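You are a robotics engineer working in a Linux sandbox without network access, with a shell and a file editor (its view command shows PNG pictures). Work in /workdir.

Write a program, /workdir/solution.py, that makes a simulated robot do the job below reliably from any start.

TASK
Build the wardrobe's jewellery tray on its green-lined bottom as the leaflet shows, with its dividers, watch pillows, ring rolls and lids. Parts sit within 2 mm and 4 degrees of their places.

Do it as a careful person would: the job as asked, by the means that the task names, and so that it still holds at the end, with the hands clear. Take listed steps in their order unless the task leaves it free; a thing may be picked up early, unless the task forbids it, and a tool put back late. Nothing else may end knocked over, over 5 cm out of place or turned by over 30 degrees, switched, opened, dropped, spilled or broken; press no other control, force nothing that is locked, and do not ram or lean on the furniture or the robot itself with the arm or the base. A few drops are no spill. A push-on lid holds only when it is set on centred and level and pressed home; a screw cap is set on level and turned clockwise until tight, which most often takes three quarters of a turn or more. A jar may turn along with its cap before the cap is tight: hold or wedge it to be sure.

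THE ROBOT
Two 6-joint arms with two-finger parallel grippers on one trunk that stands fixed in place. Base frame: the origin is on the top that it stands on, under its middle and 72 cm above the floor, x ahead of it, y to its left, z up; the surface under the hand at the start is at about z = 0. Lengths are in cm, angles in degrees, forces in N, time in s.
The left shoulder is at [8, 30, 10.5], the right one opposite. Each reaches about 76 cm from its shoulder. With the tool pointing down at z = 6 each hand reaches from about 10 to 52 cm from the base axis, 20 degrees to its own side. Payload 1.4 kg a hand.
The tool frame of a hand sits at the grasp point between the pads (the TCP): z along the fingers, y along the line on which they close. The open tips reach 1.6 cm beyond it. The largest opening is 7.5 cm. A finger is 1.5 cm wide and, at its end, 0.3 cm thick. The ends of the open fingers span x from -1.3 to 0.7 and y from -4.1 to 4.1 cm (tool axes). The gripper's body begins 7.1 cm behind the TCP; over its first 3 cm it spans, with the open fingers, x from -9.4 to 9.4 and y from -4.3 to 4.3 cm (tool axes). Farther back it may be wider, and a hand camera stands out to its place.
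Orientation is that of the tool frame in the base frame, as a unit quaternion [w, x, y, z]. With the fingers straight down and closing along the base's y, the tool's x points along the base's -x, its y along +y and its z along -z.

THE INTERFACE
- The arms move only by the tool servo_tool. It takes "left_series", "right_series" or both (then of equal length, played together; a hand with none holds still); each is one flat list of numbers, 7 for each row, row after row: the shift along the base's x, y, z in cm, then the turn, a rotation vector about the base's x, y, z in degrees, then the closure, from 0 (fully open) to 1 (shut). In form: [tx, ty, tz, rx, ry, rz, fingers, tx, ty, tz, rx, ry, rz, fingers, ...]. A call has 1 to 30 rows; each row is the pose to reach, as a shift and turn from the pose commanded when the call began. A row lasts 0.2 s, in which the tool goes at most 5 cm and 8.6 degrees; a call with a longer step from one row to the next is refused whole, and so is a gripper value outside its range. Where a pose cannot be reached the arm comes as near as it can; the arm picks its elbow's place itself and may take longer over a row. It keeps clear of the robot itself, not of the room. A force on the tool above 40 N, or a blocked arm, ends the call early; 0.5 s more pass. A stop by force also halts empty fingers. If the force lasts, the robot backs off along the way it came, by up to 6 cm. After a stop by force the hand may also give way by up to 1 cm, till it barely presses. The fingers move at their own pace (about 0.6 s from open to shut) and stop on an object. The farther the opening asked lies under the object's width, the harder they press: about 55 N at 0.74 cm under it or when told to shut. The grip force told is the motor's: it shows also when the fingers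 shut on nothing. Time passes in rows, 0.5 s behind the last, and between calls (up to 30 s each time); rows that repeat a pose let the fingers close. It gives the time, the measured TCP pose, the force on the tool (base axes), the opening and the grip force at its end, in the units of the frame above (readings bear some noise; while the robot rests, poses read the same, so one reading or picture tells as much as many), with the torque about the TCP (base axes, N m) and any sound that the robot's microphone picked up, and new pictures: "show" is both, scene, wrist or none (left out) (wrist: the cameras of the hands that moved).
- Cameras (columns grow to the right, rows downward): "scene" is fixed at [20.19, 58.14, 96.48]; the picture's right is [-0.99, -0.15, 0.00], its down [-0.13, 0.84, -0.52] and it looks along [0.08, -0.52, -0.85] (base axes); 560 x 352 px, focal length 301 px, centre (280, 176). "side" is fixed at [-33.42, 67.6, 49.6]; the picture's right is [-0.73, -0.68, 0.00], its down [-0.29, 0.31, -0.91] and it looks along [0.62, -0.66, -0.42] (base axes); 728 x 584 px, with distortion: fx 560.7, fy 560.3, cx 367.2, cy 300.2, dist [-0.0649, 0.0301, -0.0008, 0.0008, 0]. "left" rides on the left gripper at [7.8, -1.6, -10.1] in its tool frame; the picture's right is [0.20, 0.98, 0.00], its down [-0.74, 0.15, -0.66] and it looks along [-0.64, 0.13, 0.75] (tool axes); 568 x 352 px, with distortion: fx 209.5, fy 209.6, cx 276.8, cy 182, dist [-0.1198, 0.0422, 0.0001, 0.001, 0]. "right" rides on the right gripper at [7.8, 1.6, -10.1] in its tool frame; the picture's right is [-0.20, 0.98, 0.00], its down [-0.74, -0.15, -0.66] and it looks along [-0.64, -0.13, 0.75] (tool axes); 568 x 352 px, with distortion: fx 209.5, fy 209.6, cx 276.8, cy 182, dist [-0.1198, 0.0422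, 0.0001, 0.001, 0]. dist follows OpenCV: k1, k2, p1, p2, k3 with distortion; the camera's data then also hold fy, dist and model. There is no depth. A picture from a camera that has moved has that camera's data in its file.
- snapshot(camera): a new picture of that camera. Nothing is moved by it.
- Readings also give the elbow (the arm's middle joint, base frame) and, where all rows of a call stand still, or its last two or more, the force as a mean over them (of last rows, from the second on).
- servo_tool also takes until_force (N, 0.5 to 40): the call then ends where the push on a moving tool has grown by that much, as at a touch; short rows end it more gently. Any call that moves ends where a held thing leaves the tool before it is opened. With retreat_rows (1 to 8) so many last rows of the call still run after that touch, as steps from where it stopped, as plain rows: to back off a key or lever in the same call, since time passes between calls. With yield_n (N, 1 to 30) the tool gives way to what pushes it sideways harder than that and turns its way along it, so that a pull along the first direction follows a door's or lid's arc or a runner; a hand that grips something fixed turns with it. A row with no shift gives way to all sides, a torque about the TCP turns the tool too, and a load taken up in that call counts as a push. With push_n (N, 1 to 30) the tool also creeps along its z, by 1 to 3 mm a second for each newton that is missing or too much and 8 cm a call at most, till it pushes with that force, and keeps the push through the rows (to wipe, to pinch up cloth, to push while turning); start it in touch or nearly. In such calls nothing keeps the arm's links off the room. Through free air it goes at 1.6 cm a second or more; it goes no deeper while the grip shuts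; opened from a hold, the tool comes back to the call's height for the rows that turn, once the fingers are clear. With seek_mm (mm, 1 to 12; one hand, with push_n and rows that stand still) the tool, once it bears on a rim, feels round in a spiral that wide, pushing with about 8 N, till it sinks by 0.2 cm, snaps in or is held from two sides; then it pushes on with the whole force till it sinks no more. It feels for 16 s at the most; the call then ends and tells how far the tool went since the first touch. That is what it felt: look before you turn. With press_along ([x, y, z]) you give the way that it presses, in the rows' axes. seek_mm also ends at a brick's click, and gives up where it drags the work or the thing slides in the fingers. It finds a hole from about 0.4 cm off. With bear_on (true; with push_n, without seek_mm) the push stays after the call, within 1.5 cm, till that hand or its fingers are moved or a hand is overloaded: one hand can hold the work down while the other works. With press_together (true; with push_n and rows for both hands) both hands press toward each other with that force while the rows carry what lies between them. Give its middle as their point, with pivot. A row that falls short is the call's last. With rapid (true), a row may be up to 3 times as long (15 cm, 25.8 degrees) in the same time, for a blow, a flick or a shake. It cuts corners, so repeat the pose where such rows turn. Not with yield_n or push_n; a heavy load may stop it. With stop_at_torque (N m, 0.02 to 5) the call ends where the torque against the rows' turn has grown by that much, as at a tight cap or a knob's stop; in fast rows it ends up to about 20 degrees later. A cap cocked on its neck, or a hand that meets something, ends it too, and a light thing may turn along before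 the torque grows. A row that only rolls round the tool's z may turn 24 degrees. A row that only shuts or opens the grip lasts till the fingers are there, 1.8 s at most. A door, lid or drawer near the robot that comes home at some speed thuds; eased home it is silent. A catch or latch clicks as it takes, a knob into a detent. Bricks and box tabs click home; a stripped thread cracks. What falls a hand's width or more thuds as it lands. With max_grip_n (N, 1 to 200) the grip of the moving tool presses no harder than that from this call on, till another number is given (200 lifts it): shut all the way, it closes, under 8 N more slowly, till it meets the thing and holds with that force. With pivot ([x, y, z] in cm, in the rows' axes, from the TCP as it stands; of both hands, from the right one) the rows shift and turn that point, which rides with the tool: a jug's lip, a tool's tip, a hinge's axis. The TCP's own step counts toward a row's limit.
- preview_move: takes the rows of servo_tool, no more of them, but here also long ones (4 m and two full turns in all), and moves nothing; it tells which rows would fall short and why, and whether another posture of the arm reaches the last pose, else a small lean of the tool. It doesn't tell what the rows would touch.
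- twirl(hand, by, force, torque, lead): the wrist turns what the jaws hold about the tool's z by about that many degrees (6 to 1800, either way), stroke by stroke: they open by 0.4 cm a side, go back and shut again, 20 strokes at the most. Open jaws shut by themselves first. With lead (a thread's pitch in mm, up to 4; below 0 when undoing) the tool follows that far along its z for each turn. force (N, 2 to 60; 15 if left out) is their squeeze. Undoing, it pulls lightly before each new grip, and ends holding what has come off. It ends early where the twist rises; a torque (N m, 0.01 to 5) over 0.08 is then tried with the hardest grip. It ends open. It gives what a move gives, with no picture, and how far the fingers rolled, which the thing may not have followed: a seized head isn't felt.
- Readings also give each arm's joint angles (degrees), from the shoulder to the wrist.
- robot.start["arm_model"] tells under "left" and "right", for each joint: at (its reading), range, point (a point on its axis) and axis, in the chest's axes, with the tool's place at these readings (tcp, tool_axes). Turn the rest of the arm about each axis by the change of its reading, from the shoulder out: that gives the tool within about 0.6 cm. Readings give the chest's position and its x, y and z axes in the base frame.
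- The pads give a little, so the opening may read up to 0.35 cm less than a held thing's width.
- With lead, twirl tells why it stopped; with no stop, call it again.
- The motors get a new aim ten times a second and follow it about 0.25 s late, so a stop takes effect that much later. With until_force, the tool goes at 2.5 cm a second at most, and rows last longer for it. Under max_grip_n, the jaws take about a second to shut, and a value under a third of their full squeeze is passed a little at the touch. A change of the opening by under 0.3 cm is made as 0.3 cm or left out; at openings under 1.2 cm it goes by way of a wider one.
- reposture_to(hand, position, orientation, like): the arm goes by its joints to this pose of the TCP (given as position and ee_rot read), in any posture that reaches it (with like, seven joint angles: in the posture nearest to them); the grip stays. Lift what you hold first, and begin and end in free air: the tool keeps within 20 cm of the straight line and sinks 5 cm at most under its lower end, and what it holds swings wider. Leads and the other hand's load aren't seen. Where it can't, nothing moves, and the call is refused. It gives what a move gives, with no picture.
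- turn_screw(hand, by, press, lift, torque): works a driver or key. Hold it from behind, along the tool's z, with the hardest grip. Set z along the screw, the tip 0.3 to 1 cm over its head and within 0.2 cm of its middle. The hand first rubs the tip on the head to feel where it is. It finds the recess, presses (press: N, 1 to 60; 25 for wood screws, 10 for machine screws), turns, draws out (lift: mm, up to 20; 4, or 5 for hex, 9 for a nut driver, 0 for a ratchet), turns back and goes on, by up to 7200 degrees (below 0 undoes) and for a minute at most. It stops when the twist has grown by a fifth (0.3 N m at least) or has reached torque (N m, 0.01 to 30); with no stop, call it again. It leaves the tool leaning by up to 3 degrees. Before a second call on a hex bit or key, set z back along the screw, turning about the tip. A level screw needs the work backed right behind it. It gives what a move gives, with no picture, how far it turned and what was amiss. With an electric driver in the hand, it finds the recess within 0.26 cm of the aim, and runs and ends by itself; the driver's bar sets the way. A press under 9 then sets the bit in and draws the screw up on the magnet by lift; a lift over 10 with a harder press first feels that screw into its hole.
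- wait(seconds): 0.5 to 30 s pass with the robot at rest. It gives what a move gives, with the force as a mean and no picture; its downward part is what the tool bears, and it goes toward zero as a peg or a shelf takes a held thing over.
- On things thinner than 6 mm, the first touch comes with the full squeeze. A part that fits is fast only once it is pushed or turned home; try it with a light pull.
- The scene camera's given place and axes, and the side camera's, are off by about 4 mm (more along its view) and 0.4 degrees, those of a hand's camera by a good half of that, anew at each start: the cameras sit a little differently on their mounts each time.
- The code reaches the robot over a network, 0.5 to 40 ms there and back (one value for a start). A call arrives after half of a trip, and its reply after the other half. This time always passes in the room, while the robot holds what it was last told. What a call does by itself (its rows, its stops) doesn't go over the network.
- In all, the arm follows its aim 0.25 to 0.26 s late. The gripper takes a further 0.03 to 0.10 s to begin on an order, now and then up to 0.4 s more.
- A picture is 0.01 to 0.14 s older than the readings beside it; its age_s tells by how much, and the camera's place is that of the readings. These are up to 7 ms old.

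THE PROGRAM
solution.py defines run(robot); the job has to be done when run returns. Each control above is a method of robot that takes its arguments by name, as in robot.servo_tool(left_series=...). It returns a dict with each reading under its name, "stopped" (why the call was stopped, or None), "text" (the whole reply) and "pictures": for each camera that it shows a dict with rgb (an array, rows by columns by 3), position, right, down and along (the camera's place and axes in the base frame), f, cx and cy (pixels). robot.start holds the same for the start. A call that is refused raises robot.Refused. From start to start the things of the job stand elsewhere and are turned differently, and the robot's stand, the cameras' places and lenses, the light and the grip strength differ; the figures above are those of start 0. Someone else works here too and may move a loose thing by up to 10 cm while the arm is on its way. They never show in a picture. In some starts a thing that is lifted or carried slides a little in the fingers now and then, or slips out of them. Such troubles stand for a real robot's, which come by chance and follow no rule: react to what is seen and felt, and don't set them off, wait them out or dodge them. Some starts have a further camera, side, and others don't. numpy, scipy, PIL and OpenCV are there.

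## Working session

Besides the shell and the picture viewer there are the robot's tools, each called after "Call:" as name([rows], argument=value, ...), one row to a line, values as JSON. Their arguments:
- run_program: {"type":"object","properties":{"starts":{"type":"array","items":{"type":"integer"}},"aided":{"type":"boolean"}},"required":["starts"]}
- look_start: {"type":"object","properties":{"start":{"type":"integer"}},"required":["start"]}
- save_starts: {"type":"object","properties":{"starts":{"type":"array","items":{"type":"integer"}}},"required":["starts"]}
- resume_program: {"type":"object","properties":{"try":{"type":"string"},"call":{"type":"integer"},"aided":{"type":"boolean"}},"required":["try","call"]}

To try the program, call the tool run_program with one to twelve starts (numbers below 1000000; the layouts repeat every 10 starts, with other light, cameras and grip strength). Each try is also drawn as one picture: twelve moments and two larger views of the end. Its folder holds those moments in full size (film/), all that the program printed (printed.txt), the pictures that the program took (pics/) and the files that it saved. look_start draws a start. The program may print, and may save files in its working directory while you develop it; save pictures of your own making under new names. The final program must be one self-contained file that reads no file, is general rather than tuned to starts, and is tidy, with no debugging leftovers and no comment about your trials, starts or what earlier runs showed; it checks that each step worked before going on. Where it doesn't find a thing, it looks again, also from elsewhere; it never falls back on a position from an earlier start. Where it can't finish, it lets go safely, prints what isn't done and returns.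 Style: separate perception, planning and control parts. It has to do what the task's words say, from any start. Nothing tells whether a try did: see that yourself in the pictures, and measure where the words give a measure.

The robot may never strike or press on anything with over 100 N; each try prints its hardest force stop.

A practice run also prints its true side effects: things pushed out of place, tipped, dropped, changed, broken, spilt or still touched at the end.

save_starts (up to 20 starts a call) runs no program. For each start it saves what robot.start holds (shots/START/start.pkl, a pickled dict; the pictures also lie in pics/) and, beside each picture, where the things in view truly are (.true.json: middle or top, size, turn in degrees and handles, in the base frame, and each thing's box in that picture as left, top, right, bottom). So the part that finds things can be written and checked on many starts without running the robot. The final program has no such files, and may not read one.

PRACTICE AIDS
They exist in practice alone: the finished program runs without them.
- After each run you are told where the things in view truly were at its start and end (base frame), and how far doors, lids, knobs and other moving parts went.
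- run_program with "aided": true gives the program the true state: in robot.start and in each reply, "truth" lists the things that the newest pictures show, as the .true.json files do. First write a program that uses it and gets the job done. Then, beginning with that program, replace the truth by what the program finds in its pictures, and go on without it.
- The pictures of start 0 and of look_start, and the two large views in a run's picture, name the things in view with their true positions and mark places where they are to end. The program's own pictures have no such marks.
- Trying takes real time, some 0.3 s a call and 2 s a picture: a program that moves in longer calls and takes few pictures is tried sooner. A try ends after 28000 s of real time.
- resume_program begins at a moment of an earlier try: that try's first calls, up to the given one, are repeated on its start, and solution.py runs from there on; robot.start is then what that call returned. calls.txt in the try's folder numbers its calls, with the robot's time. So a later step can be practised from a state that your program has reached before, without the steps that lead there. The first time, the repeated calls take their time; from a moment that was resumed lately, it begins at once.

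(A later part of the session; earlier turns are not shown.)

```bash
cd /workdir; cat src/20_arm_model.py src/30_pictures.py
```

```text
# ======================================================================================
# Models: the arms
# ======================================================================================

class Chain:
    """Nominal kinematics of an arm: a turret, three pitch joints, a wrist yaw and a roll."""

    def __init__(self, start, side):
        model, joints = start['arm_model'][side], [0, 1, 3, 4, 5, 6]
        mirror = -np.sign(model['axis'][0][Z])
        sense, zero = np.array([mirror, 1, 1, 1, mirror, mirror]), np.array([0, 0, 0, 0, 90, 0])
        at = zero + sense * (np.array(model['at'])[joints] - zero)
        self.limits = np.sort(zero + sense * (np.array(model['range'])[joints].T - zero), 0).T
        chest = np.array(start['chest position'])
        points = np.array(model['point'])[joints] + chest
        self.base = points[0] * (1, 1, 0)
        turret = flat(*self.base, -at[0])
        _, shoulder, elbow, wrist, yaw_joint, _ = apply(inv(turret), points)
        along = rot((0, at[1:4].sum(), 0))[:, Z]
        self.shoulder = shoulder * (1, 0, 1)
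        self.upper = norm(elbow - shoulder)
        self.fore = rot((0, -at[1:3].sum(), 0)) @ (elbow - wrist) * (-1, 0, -1)
        self.neck = (yaw_joint - wrist) @ along
        centre = apply(turret, wrist + self.neck * along)
        self.tool = np.array(model['tool_axes']) @ (model['tcp'] + chest - centre)

    def links(self, q):
        """The frames of the six joints and of the tool, for one posture or many."""
        q = np.moveaxis(np.asarray(q, float), -1, 0)
        steps = (pose(self.base) @ turn(Z, -q[0]), pose(self.shoulder) @ turn(Y, q[1]),
                 shift(z=self.upper) @ turn(Y, q[2]), pose(self.fore) @ turn(Y, q[3]),
                 shift(z=self.neck) @ turn(X, 90 - q[4]), turn(Z, -q[5]), pose(self.tool))
        return list(itertools.accumulate(steps, np.matmul))

    def forward(self, q):
        return self.links(q)[-1]

    def inverse(self, T):
        """The elbow-up joint angles for tool poses; NaN where they are out of reach."""
        wrist = T[..., :3, 3] - T[..., :3, :3] @ self.tool - self.base
        azimuth = np.degrees(np.arctan2(wrist[..., Y], wrist[..., X]))
        R = turn(Z, -azimuth) @ T
        pitch = np.arctan2(R[..., 0, 2], R[..., 2, 2]) % (2 * np.pi)
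        out = np.hypot(wrist[..., X], wrist[..., Y]) - self.shoulder[X] - self.neck * np.sin(pitch)
        up = wrist[..., Z] - self.shoulder[Z] - self.neck * np.cos(pitch)
        a, b = self.upper, norm(self.fore)
        with np.errstate(invalid='ignore'):
            bend = np.arccos((out ** 2 + up ** 2 - a * a - b * b) / (2 * a * b))
        lift = np.arctan2(out, up) - np.arctan2(b * np.sin(bend), a + b * np.cos(bend))
        elbow = bend - np.arctan2(self.fore[X], self.fore[Z])
        yaw = np.arccos(np.clip(-R[..., 1, 2], -1, 1))
        roll = -np.arctan2(R[..., 1, 0], R[..., 1, 1])
        angles = (-np.radians(azimuth), lift, elbow, pitch - lift - elbow, yaw, roll)
        return np.degrees(np.stack(angles, -1))

    def margin(self, q):
        """How far postures are from a joint limit, or from having the wrist over the base."""
        room = np.minimum(q - self.limits[:, 0], self.limits[:, 1] - q).min(-1)
        out = self.links(q * (0, 1, 1, 1, 1, 1))[4][..., X, 3] - self.base[X]
        return np.nan_to_num(np.minimum(room, 3 * (out - 9)), nan=-90)

    def balls(self, q):
        """Centres of the balls of LINK_BALLS, for one posture or many."""
        frames = np.stack(self.links(q), -3)[..., LINK_BALLS[:, 0].astype(int), :3, :]
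        return (frames[..., :3] @ LINK_BALLS[:, 1:4, None])[..., 0] + frames[..., 3]


def row_of_balls(link, start, end, radius, count):
    return np.c_[np.full(count, link), np.linspace(start, end, count), np.full(count, radius)]


# Balls that enclose an arm behind its fingers: link, centre in that link's frame, radius.
LINK_BALLS = np.vstack([
    row_of_balls(0, (0, 0, 2.5), (1, 0, 9), 5.3, 3),
    row_of_balls(1, (0, 0, 4), (0, 0, 20), 4.2, 5),
    row_of_balls(2, (0, 0, 0), (-5, 0, 3), 5.5, 2),
    row_of_balls(2, (-6, 0, 7), (-6, 0, 21), 3.8, 5),
    row_of_balls(3, (0, 0, 0), (0, 0, 7), 5, 3),
    row_of_balls(4, (-6, 0, 0), (0, 0, 3), 4.6, 2),
    row_of_balls(6, (-6.5, -2.2, -10), (-6.5, 2.2, -10), 3.4, 2),
    row_of_balls(6, (-2.5, -2.2, -10), (-2.5, 2.2, -10), 3.4, 2),
    row_of_balls(6, (1.5, 0, -12), (5, 0, -12), 2.2, 2),
    row_of_balls(6, (8, 0, -11), (8, 0, -11), 3.4, 1),
])
BALL_RADII = LINK_BALLS[:, 4]
MAST_BALLS = np.vstack([(0, 0, 2, 6), row_of_balls(0, (0, 0, 7), (-12, 0, 48), 4, 10)[:, 1:]])

# Cuts through a finger in the tool frame: z, least x, greatest x, thickness.
FINGER_CUTS = ((1.55, -.8, .6, .22), (-2, -3.3, .9, .6), (-5.5, -5, 1.2, 2.4),
               (-7.3, -5.5, 1.2, 2.4))
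FINGERTIP = FINGER_CUTS[0][0]
FULL_OPENING = 7.5
RAISED = np.array([0, -22, 98, 72, 90, 0.])     # a posture with the hand high and drawn in


def finger_points(opening):
    """Points on the outline of both fingers, in the tool frame."""
    points = []
    for a, b in zip(FINGER_CUTS, FINGER_CUTS[1:-1]):
        for z, low, high, thickness in np.linspace(a, b, 4, endpoint=False):
            outer = opening / 2 + thickness
            across = np.linspace(low, high, 2 + int((high - low) / .8))
            points.append(grid(across, (-outer, outer), (z,)))
    return np.vstack(points)


def gripper_shape(side, opening, grow=.25):
    """What the gripper hides from a camera, drawn slightly too large."""
    mirror = 1 if side == 'left' else -1
    solids = [Solid([(x, sign * (opening / 2 + y), z + grow) for z, low, high, thickness in cuts
                     for x in (low - grow, high + grow) for y in (-.6 * grow, thickness + grow)],
                    UNKNOWN)
              for sign in (-1, 1) for cuts in zip(FINGER_CUTS, FINGER_CUTS[1:])]
    rack = mirror * (opening / 2 + np.array([-3.8, 2]))
    solids.append(Solid(grid((-1.5, .7), rack, (-8, -6.1)), UNKNOWN))
    solids.append(Solid(grid((-9, .1), (-5.8 * mirror, 5.4 * mirror), (-14, -6.9)), UNKNOWN))
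    return Shape(solids)


def read_pose(reply, side):
    w, x, y, z = reply[side + '_ee_rot']
    return pose(reply[side + '_position'], Rotation.from_quat((x, y, z, w)).as_matrix())


# ======================================================================================
# Perception: pictures
# ======================================================================================

# Colours as shares of the bare table's: brightness L, warmth R - B and tint R + B - 2 G.
# Each row: mean and spread of L; then, for warmth and tint, value at L = 0, slope and spread.
COLOURS = np.array([
    (.9, .25, .03, -.02, .05, 0, 0, .016),            # TABLE
    (.41, .2, .222, .05, .055, -.012, .127, .022),    # WALNUT
    (.5, .13, -.036, 0, .035, -.09, -.25, .04),       # GREEN
    (.7, .3, .28, .183, .06, -.071, .015, .025),      # PINE
    (.39, .16, .255, .353, .07, .325, .434, .08),     # RED
    (.96, .3, .105, .157, .032, -.032, -.005, .016),  # CREAM
    (.6, .35, .377, .359, .08, -.053, -.204, .04),    # BRASS
    (.18, .13, .035, 0, .035, 0, .02, .018),          # UNKNOWN, mostly the gripper's black
], np.float32)


def material_odds(light, warmth, tint):
    odds = np.dstack([np.exp(-.5 * (((light - l0) / ls) ** 2 + ((warmth - w0 - w1 * light) / ws) ** 2
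                                    + ((tint - t0 - t1 * light) / ts) ** 2)) / (ls * ws * ts)
                      for l0, ls, w0, w1, ws, t0, t1, ts in COLOURS])
    return (odds / (odds.sum(2, keepdims=True) + 5)).astype(np.float16)


def sample(image, uv):
    """The image's channels at pixel positions of shape (rows, columns, 2)."""
    parts = [cv2.remap(np.ascontiguousarray(image[..., i:i + 4], np.float32), uv.astype(np.float32),
                       None, cv2.INTER_LINEAR, borderMode=cv2.BORDER_REPLICATE)
             for i in range(0, image.shape[2], 4)]
    return np.dstack(parts)


def camera_pose(picture):
    u, _, v = np.linalg.svd(np.array([picture['right'], picture['down'], picture['along']]).T)
    return pose(picture['position'], u @ v)


class View:
    """A picture with its lens, its pose and, for each pixel, the odds of each material."""

    def __init__(self, picture, whites):
        self.rgb = picture['rgb']
        self.size = np.array(self.rgb.shape[1::-1])
        self.pose = camera_pose(picture)
        self.focal = np.array([picture['f'], picture.get('fy', picture['f'])], float)
        self.centre = np.array([picture['cx'], picture['cy']]) - .5
        self.distortion = np.array(picture.get('dist', np.zeros(5)), float)
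        smooth = cv2.GaussianBlur(self.rgb.astype(np.float32), (0, 0), .6)
        red, green, blue = cv2.split(smooth / self.table_colour(smooth, whites))
        self.warmth = (red - blue).astype(np.float16)
        self.materials = material_odds((red + green + blue) / 3, red - blue, red + blue - 2 * green)

    def table_colour(self, image, whites):
        """The bare table's colour: the bluest common grey where the table should be. Its hue
        is pooled with that in the camera's earlier pictures, to which it is added."""
        uv, depth = self.project(grid(np.arange(3, 55, 1.), np.arange(-55, 55, 1.), (0,)))
        u, v = uv[self.inside(uv) & (depth > 1)].astype(int).T
        seen = image[v, u]
        hue = seen / (seen.mean(1, keepdims=True) + 1)
        grey = (seen.mean(1) > 100) & (np.abs(hue - 1) < .11).all(1)
        if grey.sum() > 60:
            warmth = hue[grey, 0] - hue[grey, 2]
            whites.append(np.median(seen[grey][warmth < np.percentile(warmth, 20) + .04], 0))
        known = np.array(whites or [(180, 180, 180)], np.float32)
        return np.median(known / known.mean(1, keepdims=True), 0) * known[-1].mean()

    def project(self, points):
        local = (points - self.pose[:3, 3]) @ self.pose[:3, :3]
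        x, y = np.moveaxis(np.clip(local[..., :2] / np.maximum(local[..., 2:], 1e-3), -3, 3), -1, 0)
        k1, k2, p1, p2, k3 = self.distortion
        r = x * x + y * y
        gain = 1 + r * (k1 + r * (k2 + r * k3))
        bent = np.stack([x * gain + 2 * p1 * x * y + p2 * (r + 2 * x * x),
                         y * gain + 2 * p2 * x * y + p1 * (r + 2 * y * y)], -1)
        return bent * self.focal + self.centre, local[..., 2]

    def rays(self, uv):
        """The rays through pixels, each as long as one unit of depth."""
        lens = np.array([[self.focal[0], 0, self.centre[0]], [0, self.focal[1], self.centre[1]],
                         [0, 0, 1]])
        xy = cv2.undistortPointsIter(np.ascontiguousarray(uv, float).reshape(-1, 1, 2), lens,
                                     self.distortion, None, None, (3, 20, 1e-7)).reshape(-1, 2)
        return np.c_[xy, np.ones(len(xy))] @ self.pose[:3, :3].T

    def slopes(self, edges):
        """How far edge points move across their edges, in pixels, for a cm along each base axis."""
        return np.stack([((self.project(edges.point + d)[0] - edges.uv) * edges.across).sum(1)
                         for d in 1e-3 * np.eye(3)], 1) / 1e-3

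    def inside(self, uv, border=1):
        return ((uv > border) & (uv < self.size - 1 - border)).all(-1)

    def pixels(self, stride):
        """The middles of the squares of a grid over the picture."""
        v, u = np.mgrid[:self.size[1]:stride, :self.size[0]:stride]
        return np.dstack([u, v]) + (stride - 1) / 2

    def hide(self, scene, stride=6):
        """Marks the pixels that the things of a scene cover, and some around them."""
        uv = self.pixels(stride)
        covered = cast(self.pose[:3, 3], self.rays(uv), scene)[2].reshape(uv.shape[:2]) >= 0
        self.clear = ~ndimage.binary_dilation(covered).repeat(stride, 0).repeat(stride, 1)

    def shows(self, points):
        """Whether points are in the picture and not hidden."""
        uv, depth = self.project(points)
        u, v = np.moveaxis(np.clip(uv, 0, self.size - 1).astype(int), -1, 0)
        return self.inside(uv) & (depth > 2) & self.clear[v, u]


# What a camera may see: placed shapes, and balls (x, y, z, radius) that only hide things.
Scene = namedtuple('Scene', 'things balls')


def alone(shape, T):
    return Scene([(shape, T)], np.zeros((0, 4)))


def cast(origin, rays, scene):
    """What rays meet first: depth, index of the thing, material and normal."""
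    count = len(rays)
    depth, normal = np.full(count, 1e4), np.zeros((count, 3))
    thing, material = np.full(count, -1), np.full(count, -1)
    for index, (shape, T) in enumerate(scene.things):
        start, local = apply(inv(T), origin), rays @ T[:3, :3] + 1e-9
        a, b = (shape.low - start) / local, (shape.high - start) / local
        enter, leave = np.minimum(a, b).max(1), np.maximum(a, b).min(1)
        near = np.flatnonzero((enter < leave) & (leave > 0) & (enter < depth))
        for solid in shape.solids if len(near) else ():
            slope = local[near] @ solid.planes[:, :3].T + 1e-12
            reach = -(solid.planes[:, :3] @ start + solid.planes[:, 3]) / slope
            entries = np.where(slope < 0, reach, -1e9)
            enter, leave = entries.max(1), np.where(slope > 0, reach, 1e9).min(1)
            met = (enter < leave) & (enter > 0) & (enter < depth[near])
            hit = near[met]
            depth[hit], thing[hit], material[hit] = enter[met], index, solid.material
            normal[hit] = 0 if solid.smooth else \
                solid.planes[entries[met].argmax(1), :3] @ T[:3, :3].T
    centres, lengths = scene.balls[:, :3] - origin, (rays ** 2).sum(1)[:, None]
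    closest = rays @ centres.T / lengths
    within = (centres ** 2).sum(1) - closest ** 2 * lengths < scene.balls[:, 3] ** 2
    hidden = (within & (closest > 0) & (closest < depth[:, None])).any(1)
    depth[hidden], thing[hidden], material[hidden] = 0, -1, UNKNOWN
    return depth, thing, material, normal


def outline(view, shape, T):
    """Rows of point, step and smoothness along a thing's edges and curved outlines."""
    rows = [np.c_[shape.edges, np.zeros(len(shape.edges))]]
    for solid in shape.solids:
        seen = apply(inv(view.pose) @ T, solid.cloud) if solid.smooth else None
        if seen is not None and seen[:, Z].min() > 1:
            order = cv2.convexHull((seen[:, :2] / seen[:, 2:]).astype(np.float32),
                                   returnPoints=False)[:, 0]
            for a, b in zip(solid.cloud[order], solid.cloud[np.roll(order, -1)]):
                count = max(1, int(norm(b - a) / .3))
                step = (b - a) / count
                rows.append(np.c_[a + np.outer(np.arange(count) + .5, step),
                                  np.tile([*step, 1], (count, 1))])
    return np.vstack(rows)


def expected_edges(view, scene, count):
    """The edge points of the scene's first things that should show in a view."""
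    rows = [np.zeros((0, 10))]
    for index, (shape, T) in enumerate(scene.things[:count]):
        edge = outline(view, shape, T)
        points = apply(T, edge[:, :3])
        uv, depth = view.project(points)
        step = 10 * (view.project(points + .1 * edge[:, 3:6] @ T[:3, :3].T)[0] - uv)
        length = norm(step, axis=1) + 1e-9
        thinned = np.diff(np.floor(np.cumsum(np.minimum(length / 3, 1))), prepend=0) > 0
        keep = (depth > 2) & view.inside(uv, 4) & (length > .2) & thinned
        rows.append(np.c_[np.full(len(uv), index), points, uv, step[:, ::-1] * (-1, 1)
                          / length[:, None], depth, edge[:, 6]][keep])
    rows = np.vstack(rows)
    if not len(rows):
        return None
    owner, uv, across, depth = rows[:, 0].astype(int), rows[:, 4:6], rows[:, 6:8], rows[:, 8]
    probes = uv[:, None] + np.array([-2.2, -.3, .3, 2.2])[:, None] * across[:, None]
    met, thing, material, normal = [a.reshape(len(rows), 4, *a.shape[1:]) for a in
                                    cast(view.pose[:3, 3], view.rays(probes), scene)]
    slack = np.where(rows[:, 9] > 0, 1.2, .15 + .012 * depth)
    own = ((thing == owner[:, None]) & (np.abs(met - depth[:, None]) < slack[:, None]))[:, 1:3]
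    alike = (np.diff(material) == 0) & (np.abs(np.diff(normal, axis=1)).sum(2) < .3)
    shows = own.any(1) & (met[:, 1:3].min(1) > depth - slack) & ~alike[:, 1] \
        & (material != UNKNOWN).all(1)
    lit = (normal[:, ::3, Z] > .7) & (thing[:, ::3] == owner[:, None])
    same = material[:, 0] == material[:, 3]
    worth = np.where(alike[:, 0] & alike[:, 2], 1, .15) * np.where(same & ~lit.any(1), .15, 1) \
        * np.where(rows[:, 3] < .45, .15, 1)
    edges = dict(owner=owner, point=rows[:, 1:4], uv=uv, across=across, depth=depth, worth=worth,
                 material=material[:, ::3], brighter=same * np.diff(lit.astype(int))[:, 0])
    return SimpleNamespace(**{k: v[shows] for k, v in edges.items()}) if shows.any() else None


def edge_scores(view, edges, reach):
    """Looks across each expected edge in steps of half a pixel. Gives for each step how well
    the picture shows this edge there (0 to 1), and the exact offset at which it does."""
    half = int(2 * reach) + 4
    offsets = np.arange(-half, half + 1) / 2
    line = edges.uv[:, None] + offsets[:, None] * edges.across[:, None]
    along = (edges.across[:, ::-1] * (1, -1))[:, None]
    profile = sum(sample(view.rgb, line + d * along) for d in (-1, 0, 1)) / 3
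    slope = norm(profile[:, 3:-1] - profile[:, 1:-3] + .7 * (profile[:, 4:] - profile[:, :-4]),
                 axis=2) / 2.4
    a, b, c = slope[:, 1:-3], slope[:, 2:-2], slope[:, 3:-1]
    odds, rows = sample(view.materials, line), np.arange(len(line))
    before, after = (np.where(this[:, None] >= 0, odds[rows, :, this], 1 - odds[rows, :, other])
                     for this, other in (edges.material.T, edges.material.T[::-1]))
    light = profile.sum(2) + 1
    contrast = (light[:, 8:] - light[:, :-8]) / (light[:, 8:] + light[:, :-8])
    score = ((b >= a) & (b > c) & (b > 3.5)) * b / (b + 12) \
        * (.08 + before[:, :-8]) * (.08 + after[:, 8:]) \
        * np.where(contrast * edges.brighter[:, None] < 0, .15, 1)
    peak = np.clip(.25 * (a - c) / np.minimum(a - 2 * b + c, -1e-6), -.5, .5)
    exact = offsets[4:-4] + peak + .39 * contrast       # blur moves edges to their dark side
    return np.minimum(1, score / .3), exact
```

```bash
cd /workdir; cat src/35_tracker.py
```

```text
# ======================================================================================
# Perception: tracking the things, the hands and the cameras in one Kalman filter
# ======================================================================================

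class Frame:
    """A pose that is estimated relative to its parent's."""

    def __init__(self, tracker, value, spread, parent=None):
        self.value, self.parent = value, parent
        self.slot = tracker.enrol(self, spread)

    def moved(self, value, step):
        return nudge(value, step)

    @property
    def pose(self):
        return self.parent.pose @ self.value if self.parent else self.value

    def jacobian(self, size):
        """The frame's twist about the base origin for a change of each state."""
        J = self.parent.jacobian(size) if self.parent else np.zeros((6, size))
        axes = self.parent.pose[:3, :3] if self.parent else np.eye(3)
        J[:, self.slot] += screws(axes, self.pose[:3, 3])
        return J


class Body(Frame):
    """A thing in the room."""

    def __init__(self, tracker, kind):
        super().__init__(tracker, np.eye(4), np.zeros(6))
        self.kind, self.shape = kind, SHAPES[kind]
        self.known, self.place = False, None
        self.evidence = np.zeros(4)     # for each way round that a board may be

    @property
    def middle(self):
        return apply(self.pose, self.shape.middle)

    @property
    def is_held(self):
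        return isinstance(self.parent, Hand)


class Hand(Frame):
    """Where a tool truly is: the motors' readings, corrected by errors that are estimated."""
    BASE, OFFSET, SAG, PLAY = slice(0, 6), slice(6, 12), slice(12, 15), slice(15, 21)
    PLAY_SPREAD = np.array([.13, .07, .07, .08, .1, .12])

    def __init__(self, tracker, start, side):
        spread = np.r_[1, 1, .4, .8, .8, .8, [2] * 6, [.6] * 3, self.PLAY_SPREAD]
        super().__init__(tracker, np.zeros(len(spread)), spread)
        self.side, self.chain = side, Chain(start, side)
        self.joints = self.chain.inverse(read_pose(start, side))
        self.opening = start[side + '_gripper_width']

    def moved(self, value, step):
        return value + step

    def levers(self, q):
        """How far the hand's weight is out from each pitch joint, in arm lengths."""
        links = self.chain.links(q * (0, 1, 1, 1, 1, 1))
        weight = links[5][..., X, 3] + 3 * links[5][..., X, Z]
        return np.stack([weight - link[..., X, 3] for link in links[1:4]], -1) / 30

    def bend(self, q):
        """How far the joints lie from their readings, but for their play."""
        return self.value[self.OFFSET] + (self.value[self.SAG] * self.levers(q)) @ np.eye(6)[1:4]

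    def stand(self):
        """How the whole arm is displaced."""
        return nudge(pose(self.chain.base), self.value[self.BASE]) @ pose(-self.chain.base)

    def true_joints(self):
        return self.joints + self.bend(self.joints) + self.value[self.PLAY]

    @property
    def pose(self):
        return self.stand() @ self.chain.forward(self.true_joints())

    def readings_for(self, poses):
        """The joint readings at which the tool truly has these poses."""
        q = self.chain.inverse(inv(self.stand()) @ poses)
        return q - self.bend(q - self.value[self.OFFSET])

    def pose_at(self, q):
        """The true tool pose at joint readings."""
        return self.stand() @ self.chain.forward(q + self.bend(q))

    def balls_at(self, q):
        return apply(self.stand(), self.chain.balls(q + self.bend(q)))

    def jacobian(self, size):
        links = self.stand() @ np.array(self.chain.links(self.true_joints())[:6])
        axes = links[range(6), :3, (Z, Y, Y, Y, X, Z)] * np.array([-1, 1, 1, 1, -1, -1])[:, None]
        joints = np.c_[np.radians(np.cross(links[:, :3, 3], axes)), axes].T
        J = np.zeros((6, size))
        J[:, self.slot] = np.c_[screws(np.eye(3), links[0, :3, 3]), joints,
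                                joints[:, 1:4] * self.levers(self.joints), joints]
        return J


class Support(namedtuple('Support', 'expected share expected_along share_along')):
    """How many edge points of a body a view should show and the share that it does; and the
    same for those points that tell where it is along its length."""

    @property
    def poor(self):
        return self.share < .35 or self.expected_along > 8 and self.share_along < .2

    @property
    def good(self):
        return self.share > .7 and (self.expected_along < 8 or self.share_along > .45)


def support_of(edges, index, axis):
    worth = edges.worth * (edges.owner == index)
    along = worth * ((edges.slopes @ axis) ** 2 > .3 * (edges.slopes ** 2).sum(1))
    return Support(*[v for w in (worth, along) for v in (w.sum(), w @ edges.met / (w.sum() + 1e-9))])


def pooled(supports):
    counts, shares = np.array(supports).reshape(-1, 2, 2).T
    return Support(*np.c_[counts.sum(1), (counts * shares).sum(1) / (counts.sum(1) + 1e-9)].ravel())


def best_shift(scores, start, basis, rng):
    """The mix of the basis' columns, each with a unit prior, that moves edge points from
    their start offsets onto the best scores. Narrows down a cloud of random mixes."""
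    rows, middle = np.arange(len(scores))[:, None], scores.shape[1] // 2
    cloud = 1.4 * rng.normal(size=(basis.shape[1], 1500))
    sizes = norm(basis, axis=0) / np.sqrt(len(scores)) + 1e-6
    for blur in np.geomspace(max(1, .3 * norm(sizes)), .8, 4):
        width = int(6 * blur)
        bell = np.exp(-.5 * (np.arange(-width, width + 1) / (2 * blur)) ** 2)
        smooth = ndimage.grey_dilation(np.log(scores + 1e-3), structure=np.log(bell)[None])
        where = np.rint(middle + 2 * (start[:, None] + basis @ cloud)).astype(int)
        merit = np.exp(smooth)[rows, np.clip(where, 0, 2 * middle)].sum(0) \
            / np.sqrt(len(scores)) - .15 * (cloud ** 2).sum(0)
        elite = cloud[:, np.argsort(-merit)[:30]]
        spread = np.minimum(.6, .7 * blur / sizes)[:, None]
        cloud = np.c_[elite, np.tile(elite, 20) + spread * rng.normal(size=(len(elite), 600))]
    return elite[:, 0]


class Tracker:
    """Fits the models of all things to the edges in each new picture."""

    def __init__(self, start):
        self.covariance, self.frames = np.zeros((0, 0)), []
        self.stock = [Body(self, kind) for kind in SHAPES for _ in range(1 + (kind in PLACES))]
        self.hands = {side: Hand(self, start, side) for side in SIDES}
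        self.cameras, self.lenses, self.whites = {}, {}, {}
        for name, picture in start['pictures'].items():
            if name in SIDES:
                mount = inv(read_pose(start, name)) @ camera_pose(picture)
                self.cameras[name] = Frame(self, mount, [.2] * 3 + [.25] * 3, self.hands[name])
                lens = self.lenses[name] = View(picture, [])
                lens.pose = np.eye(4)
                lens.hide(alone(gripper_shape(name, FULL_OPENING), inv(mount)))
            else:
                self.cameras[name] = Frame(self, camera_pose(picture), [.5] * 3 + [.35] * 3)

    @property
    def size(self):
        return len(self.covariance)

    @property
    def bodies(self):
        """The things whose places are known."""
        return [body for body in self.stock if body.known and getattr(body.parent, 'known', True)]

    @property
    def resting(self):
        return [body for body in self.bodies if not body.is_held]

    def all(self, kind):
        return [body for body in self.bodies if body.kind == kind]

    @property
    def tray(self):
        return next(body for body in self.stock if body.kind == BOTTOM)

    def whole(self, kind):
        """The shape of a kind of thing; the tray's with the parts that are in it."""
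        parts = [body for body in self.stock if body.parent is self.tray and kind == BOTTOM]
        more = [Solid(apply(part.value, solid.cloud), solid.material)
                for part in parts for solid in part.shape.solids]
        return Shape(SHAPES[kind].solids + more) if more else SHAPES[kind]

    def held_by(self, side):
        return next((body for body in self.bodies if body.parent is self.hands[side]), None)

    def lost(self, *kinds):
        return [body for body in self.stock if body.kind in kinds and not body.known]

    def enrol(self, frame, spread):
        slot = slice(self.size, self.size + len(spread))
        self.frames.append(frame)
        self.covariance = np.pad(self.covariance, (0, len(spread)))
        self.loosen(slot, spread)
        return slot

    def loosen(self, slot, spread):
        """Adds doubt to some states."""
        self.covariance[slot, slot] += np.diag(np.square(spread, dtype=float))

    def forget(self, slot, spread):
        """Drops all that was known of some states."""
        self.covariance[slot, :] = self.covariance[:, slot] = 0
        self.loosen(slot, spread)

    def put(self, body, value, spread, parent=None):
        """Starts anew from a guess at a body's pose."""
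        body.value, body.parent, body.known, body.evidence = value, parent, True, np.zeros(4)
        self.forget(body.slot, spread)

    def lose(self, body):
        """Takes a body as gone from where it was."""
        body.value, body.parent, body.place, body.known = body.pose, None, None, False

    def attach(self, body, parent, spread):
        """Lets a body move with another frame from now on, or with none."""
        old, T = body.jacobian(self.size), body.pose
        body.parent, body.value = parent, inv(parent.pose) @ T if parent else T
        carried = body.jacobian(self.size)
        own = carried[:, body.slot].copy()
        carried[:, body.slot] = 0
        change = np.eye(self.size)
        change[body.slot] = np.linalg.solve(own, old - carried)
        self.covariance = change @ self.covariance @ change.T
        self.loosen(body.slot, spread)

    def note_places(self):
        """Takes the parts that lie in a seat as belonging to the tray, and no others."""
        for body in self.resting if self.tray.known else ():
            if body.kind in PLACES:
                body.place = seat_of(body.kind, inv(self.tray.pose) @ body.pose)
                self.attach(body, None if body.place is None else self.tray, np.zeros(6))

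    def unsettle(self, body, amount):
        """Adds the doubt that a thing has moved: where it rests, or along the pads that hold it."""
        if body.is_held:
            swing = np.r_[np.radians(np.cross((0, 1, 0), body.value[:3, 3])), 0, 1, 0]
            ways = np.c_[np.eye(6)[:, (X, Z)] * (2, 1), 6 * swing]
            self.covariance[body.slot, body.slot] += amount ** 2 * ways @ ways.T
        else:
            level = (1, 1, 1, 5, 5, 5) if body.parent else (1, 1, .05, .7, .7, 6)
            self.loosen(body.slot, amount * np.array(level))

    def follow(self, reply, loaded=False):
        """Takes in the readings after a move."""
        self.assume({side: (hand.chain.inverse(read_pose(reply, side)), reply[side + '_gripper_width'])
                     for side, hand in self.hands.items()}, loaded)

    def stance(self):
        return {side: (hand.joints, hand.opening) for side, hand in self.hands.items()}

    def assume(self, stance, loaded=False):
        """Sets the joints and openings of both hands; each move adds doubt."""
        for side, hand in self.hands.items():
            travel = np.abs(stance[side][0] - hand.joints).max()
            hand.joints, hand.opening = stance[side]
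            if travel > .1:
                offset, play = (slice(hand.slot.start + part.start, hand.slot.start + part.stop)
                                for part in (hand.OFFSET, hand.PLAY))
                self.loosen(offset, np.full(6, .012 * np.sqrt(travel)))
                self.forget(play, hand.PLAY_SPREAD * (2.5 if loaded else 1))
                hand.value[hand.PLAY] = 0

    def relative_rows(self, body, other, points, directions):
        """How points of a body move along directions against another frame, for each state."""
        J = body.jacobian(self.size) - (other.jacobian(self.size) if other else 0)
        return np.c_[directions, np.radians(np.cross(points, directions))] @ J

    def constrain(self, body, other, points, axis, level, spread):
        """Takes in that points of a body lie at a level on an axis of another frame."""
        frame = other.pose if other else np.eye(4)
        points = apply(body.pose, points)
        J = self.relative_rows(body, other, points, np.tile(frame[:3, axis], (len(points), 1)))
        error = apply(inv(frame), points)[:, axis] - level
        gain = self.covariance @ J.T @ inv(J @ self.covariance @ J.T + spread ** 2 * np.eye(len(J)))
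        self.set_state(self.state(), -gain @ error)
        self.covariance -= gain @ J @ self.covariance

    def state(self):
        return [frame.value for frame in self.frames]

    def set_state(self, state, step):
        for frame, value in zip(self.frames, state):
            frame.value = frame.moved(value, step[frame.slot])

    def scene(self, camera, bodies):
        """Some bodies, then the robot as it stands."""
        things, balls = [(body.shape, body.pose) for body in bodies], []
        for side, hand in self.hands.items():
            things.append((gripper_shape(side, hand.opening), hand.pose))
            arm = np.c_[hand.balls_at(hand.joints), BALL_RADII]
            balls.append(arm[LINK_BALLS[:, 0] < 3] if side == camera else arm)
        return Scene(things, np.vstack(balls + [MAST_BALLS]))

    def view(self, camera, picture):
        view = View(picture, self.whites.setdefault(camera, []))
        view.camera, view.pose, view.stance = camera, self.cameras[camera].pose, self.stance()
        self.mask(view)
        return view

    def mask(self, view):
        """Marks what the robot and its loads hide in a view."""
        view.robot = self.scene(view.camera, [body for body in self.bodies if body.is_held])
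        view.hide(view.robot)

    def linearise(self, view):
        """The edges to expect in a view, and how each state would move them, in pixels."""
        camera = self.cameras[view.camera]
        view.pose = camera.pose
        edges = expected_edges(view, self.scene(view.camera, self.bodies), len(self.bodies))
        if edges is None:
            return None, None
        edges.slopes, J = view.slopes(edges), np.zeros((len(edges.uv), self.size))
        for index, body in enumerate(self.bodies):
            if (own := edges.owner == index).any():
                J[own] = self.relative_rows(body, camera, edges.point[own], edges.slopes[own])
        return edges, J

    def search(self, view):
        """A first step for a view: the camera and then each doubtful body is tried in many
        poses, and takes the one that meets the most edges."""
        step, rng = np.zeros(self.size), np.random.default_rng(0)
        edges, J = self.linearise(view)
        if edges is None:
            return step
        doubt = np.sqrt(np.maximum(((J @ self.covariance) * J).sum(1), 0))
        reach = int(np.clip(3 * np.percentile(doubt, 98), 3, 40))
        scores = edge_scores(view, edges, reach)[0].astype(np.float32)
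        camera = self.cameras[view.camera]
        frames = [camera.parent] * bool(camera.parent) + [camera]
        groups = [(np.r_[tuple(f.slot for f in frames)], edges.worth > .5)]
        groups += [(np.r_[body.slot], (edges.worth > .5) & (edges.owner == index))
                   for index, body in enumerate(self.bodies)]
        for states, rows in groups:
            values, vectors = np.linalg.eigh(self.covariance[np.ix_(states, states)])
            root = vectors * np.sqrt(np.maximum(values, 0))
            if rows.sum() < 6:
                continue
            u, sizes, v = np.linalg.svd(J[rows][:, states] @ root, full_matrices=False)
            if norm(sizes) / np.sqrt(rows.sum()) > 1:
                best = best_shift(scores[rows], J[rows] @ step, (u * sizes)[:, :6], rng)
                step[states] += root @ v[:6].T @ best
        return step

    def observe(self, view):
        """Fits everything to a view. Tells for each body how many edge points should show
        and what share of them does."""
        for body in self.bodies:
            self.loosen(body.slot, [.004] * 3 + [.02] * 3)
        state, prior, step = self.state(), self.covariance, self.search(view)
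        support = {body: Support(0, 0, 0, 0) for body in self.bodies}
        for reach in (4, 2.5, 2):
            self.set_state(state, step)
            edges, J = self.linearise(view)
            if edges is None:
                self.set_state(state, 0 * step)
                return support
            scores, exact = edge_scores(view, edges, reach)
            best = np.arange(len(J)), (scores * np.exp(-.8 * (exact / reach) ** 2)).argmax(1)
            trust, target = scores[best], exact[best] + J @ step
            believed = np.array([reach > 2 or s.share > .35 for s in support.values()])[edges.owner]
            weight = trust * edges.worth * believed / (1 if view.camera in SIDES else 6)
            for tolerance in np.geomspace(.7 * reach, .7, 4):
                weighted = J.T * (weight / (1 + ((J @ step - target) / tolerance) ** 2) ** 2)
                gain = np.linalg.solve(np.eye(self.size) + prior @ (weighted @ J), prior)
                step = gain @ (weighted @ target)
            edges.met = np.minimum(1, 2 * trust) * np.exp(-.5 * (J @ step - target) ** 2)
            support = {body: support_of(edges, index, body.pose[:3, X])
                       for index, body in enumerate(self.bodies)}
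        self.set_state(state, step)
        self.covariance = (gain + gain.T) / 2
        for body, seen in support.items():
            if body.parent is None and body.kind != BOTTOM and seen.expected > 5:
                self.loosen(body.slot, max(0, .75 - seen.share) * np.array([.6, .6, 0, 0, 0, 3]))
        view.pose, view.edges = self.cameras[view.camera].pose, edges
        return support

    def refit(self, view, body, amounts):
        """Fits everything to a view, granting that one body has moved by ever greater amounts
        for as long as it fits badly. Keeps the least amount that fits about as well as any."""
        state, prior, fits = self.state(), self.covariance, []
        for amount in amounts:
            self.set_state(state, np.zeros(self.size))
            self.covariance = prior.copy()
            self.unsettle(body, amount)
            support = self.observe(view)
            fits.append((support[body].share - .08 * len(fits), self.state(), self.covariance, support))
            if support[body].good:
                break
        _, state, self.covariance, support = max(fits, key=lambda fit: fit[0])
        self.set_state(state, np.zeros(self.size))
        view.pose = self.cameras[view.camera].pose
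        return support

    def review(self, views):
        """Fits everything to earlier views, those that show the most first. Tells for each body
        how all of them together support it."""
        now, kept = self.stance(), self.covariance.copy()

        def worth(view):
            self.assume(view.stance)
            edges = self.linearise(view)[0]
            return view.camera not in SIDES, 0 if edges is None else edges.worth.sum()

        order, supports = sorted(views, key=worth, reverse=True), []
        self.covariance = kept
        for view in order:
            self.assume(view.stance)
            supports.append(self.observe(view))
            self.mask(view)
        self.assume(now)
        return {body: pooled([support[body] for support in supports]) for body in self.bodies}
```

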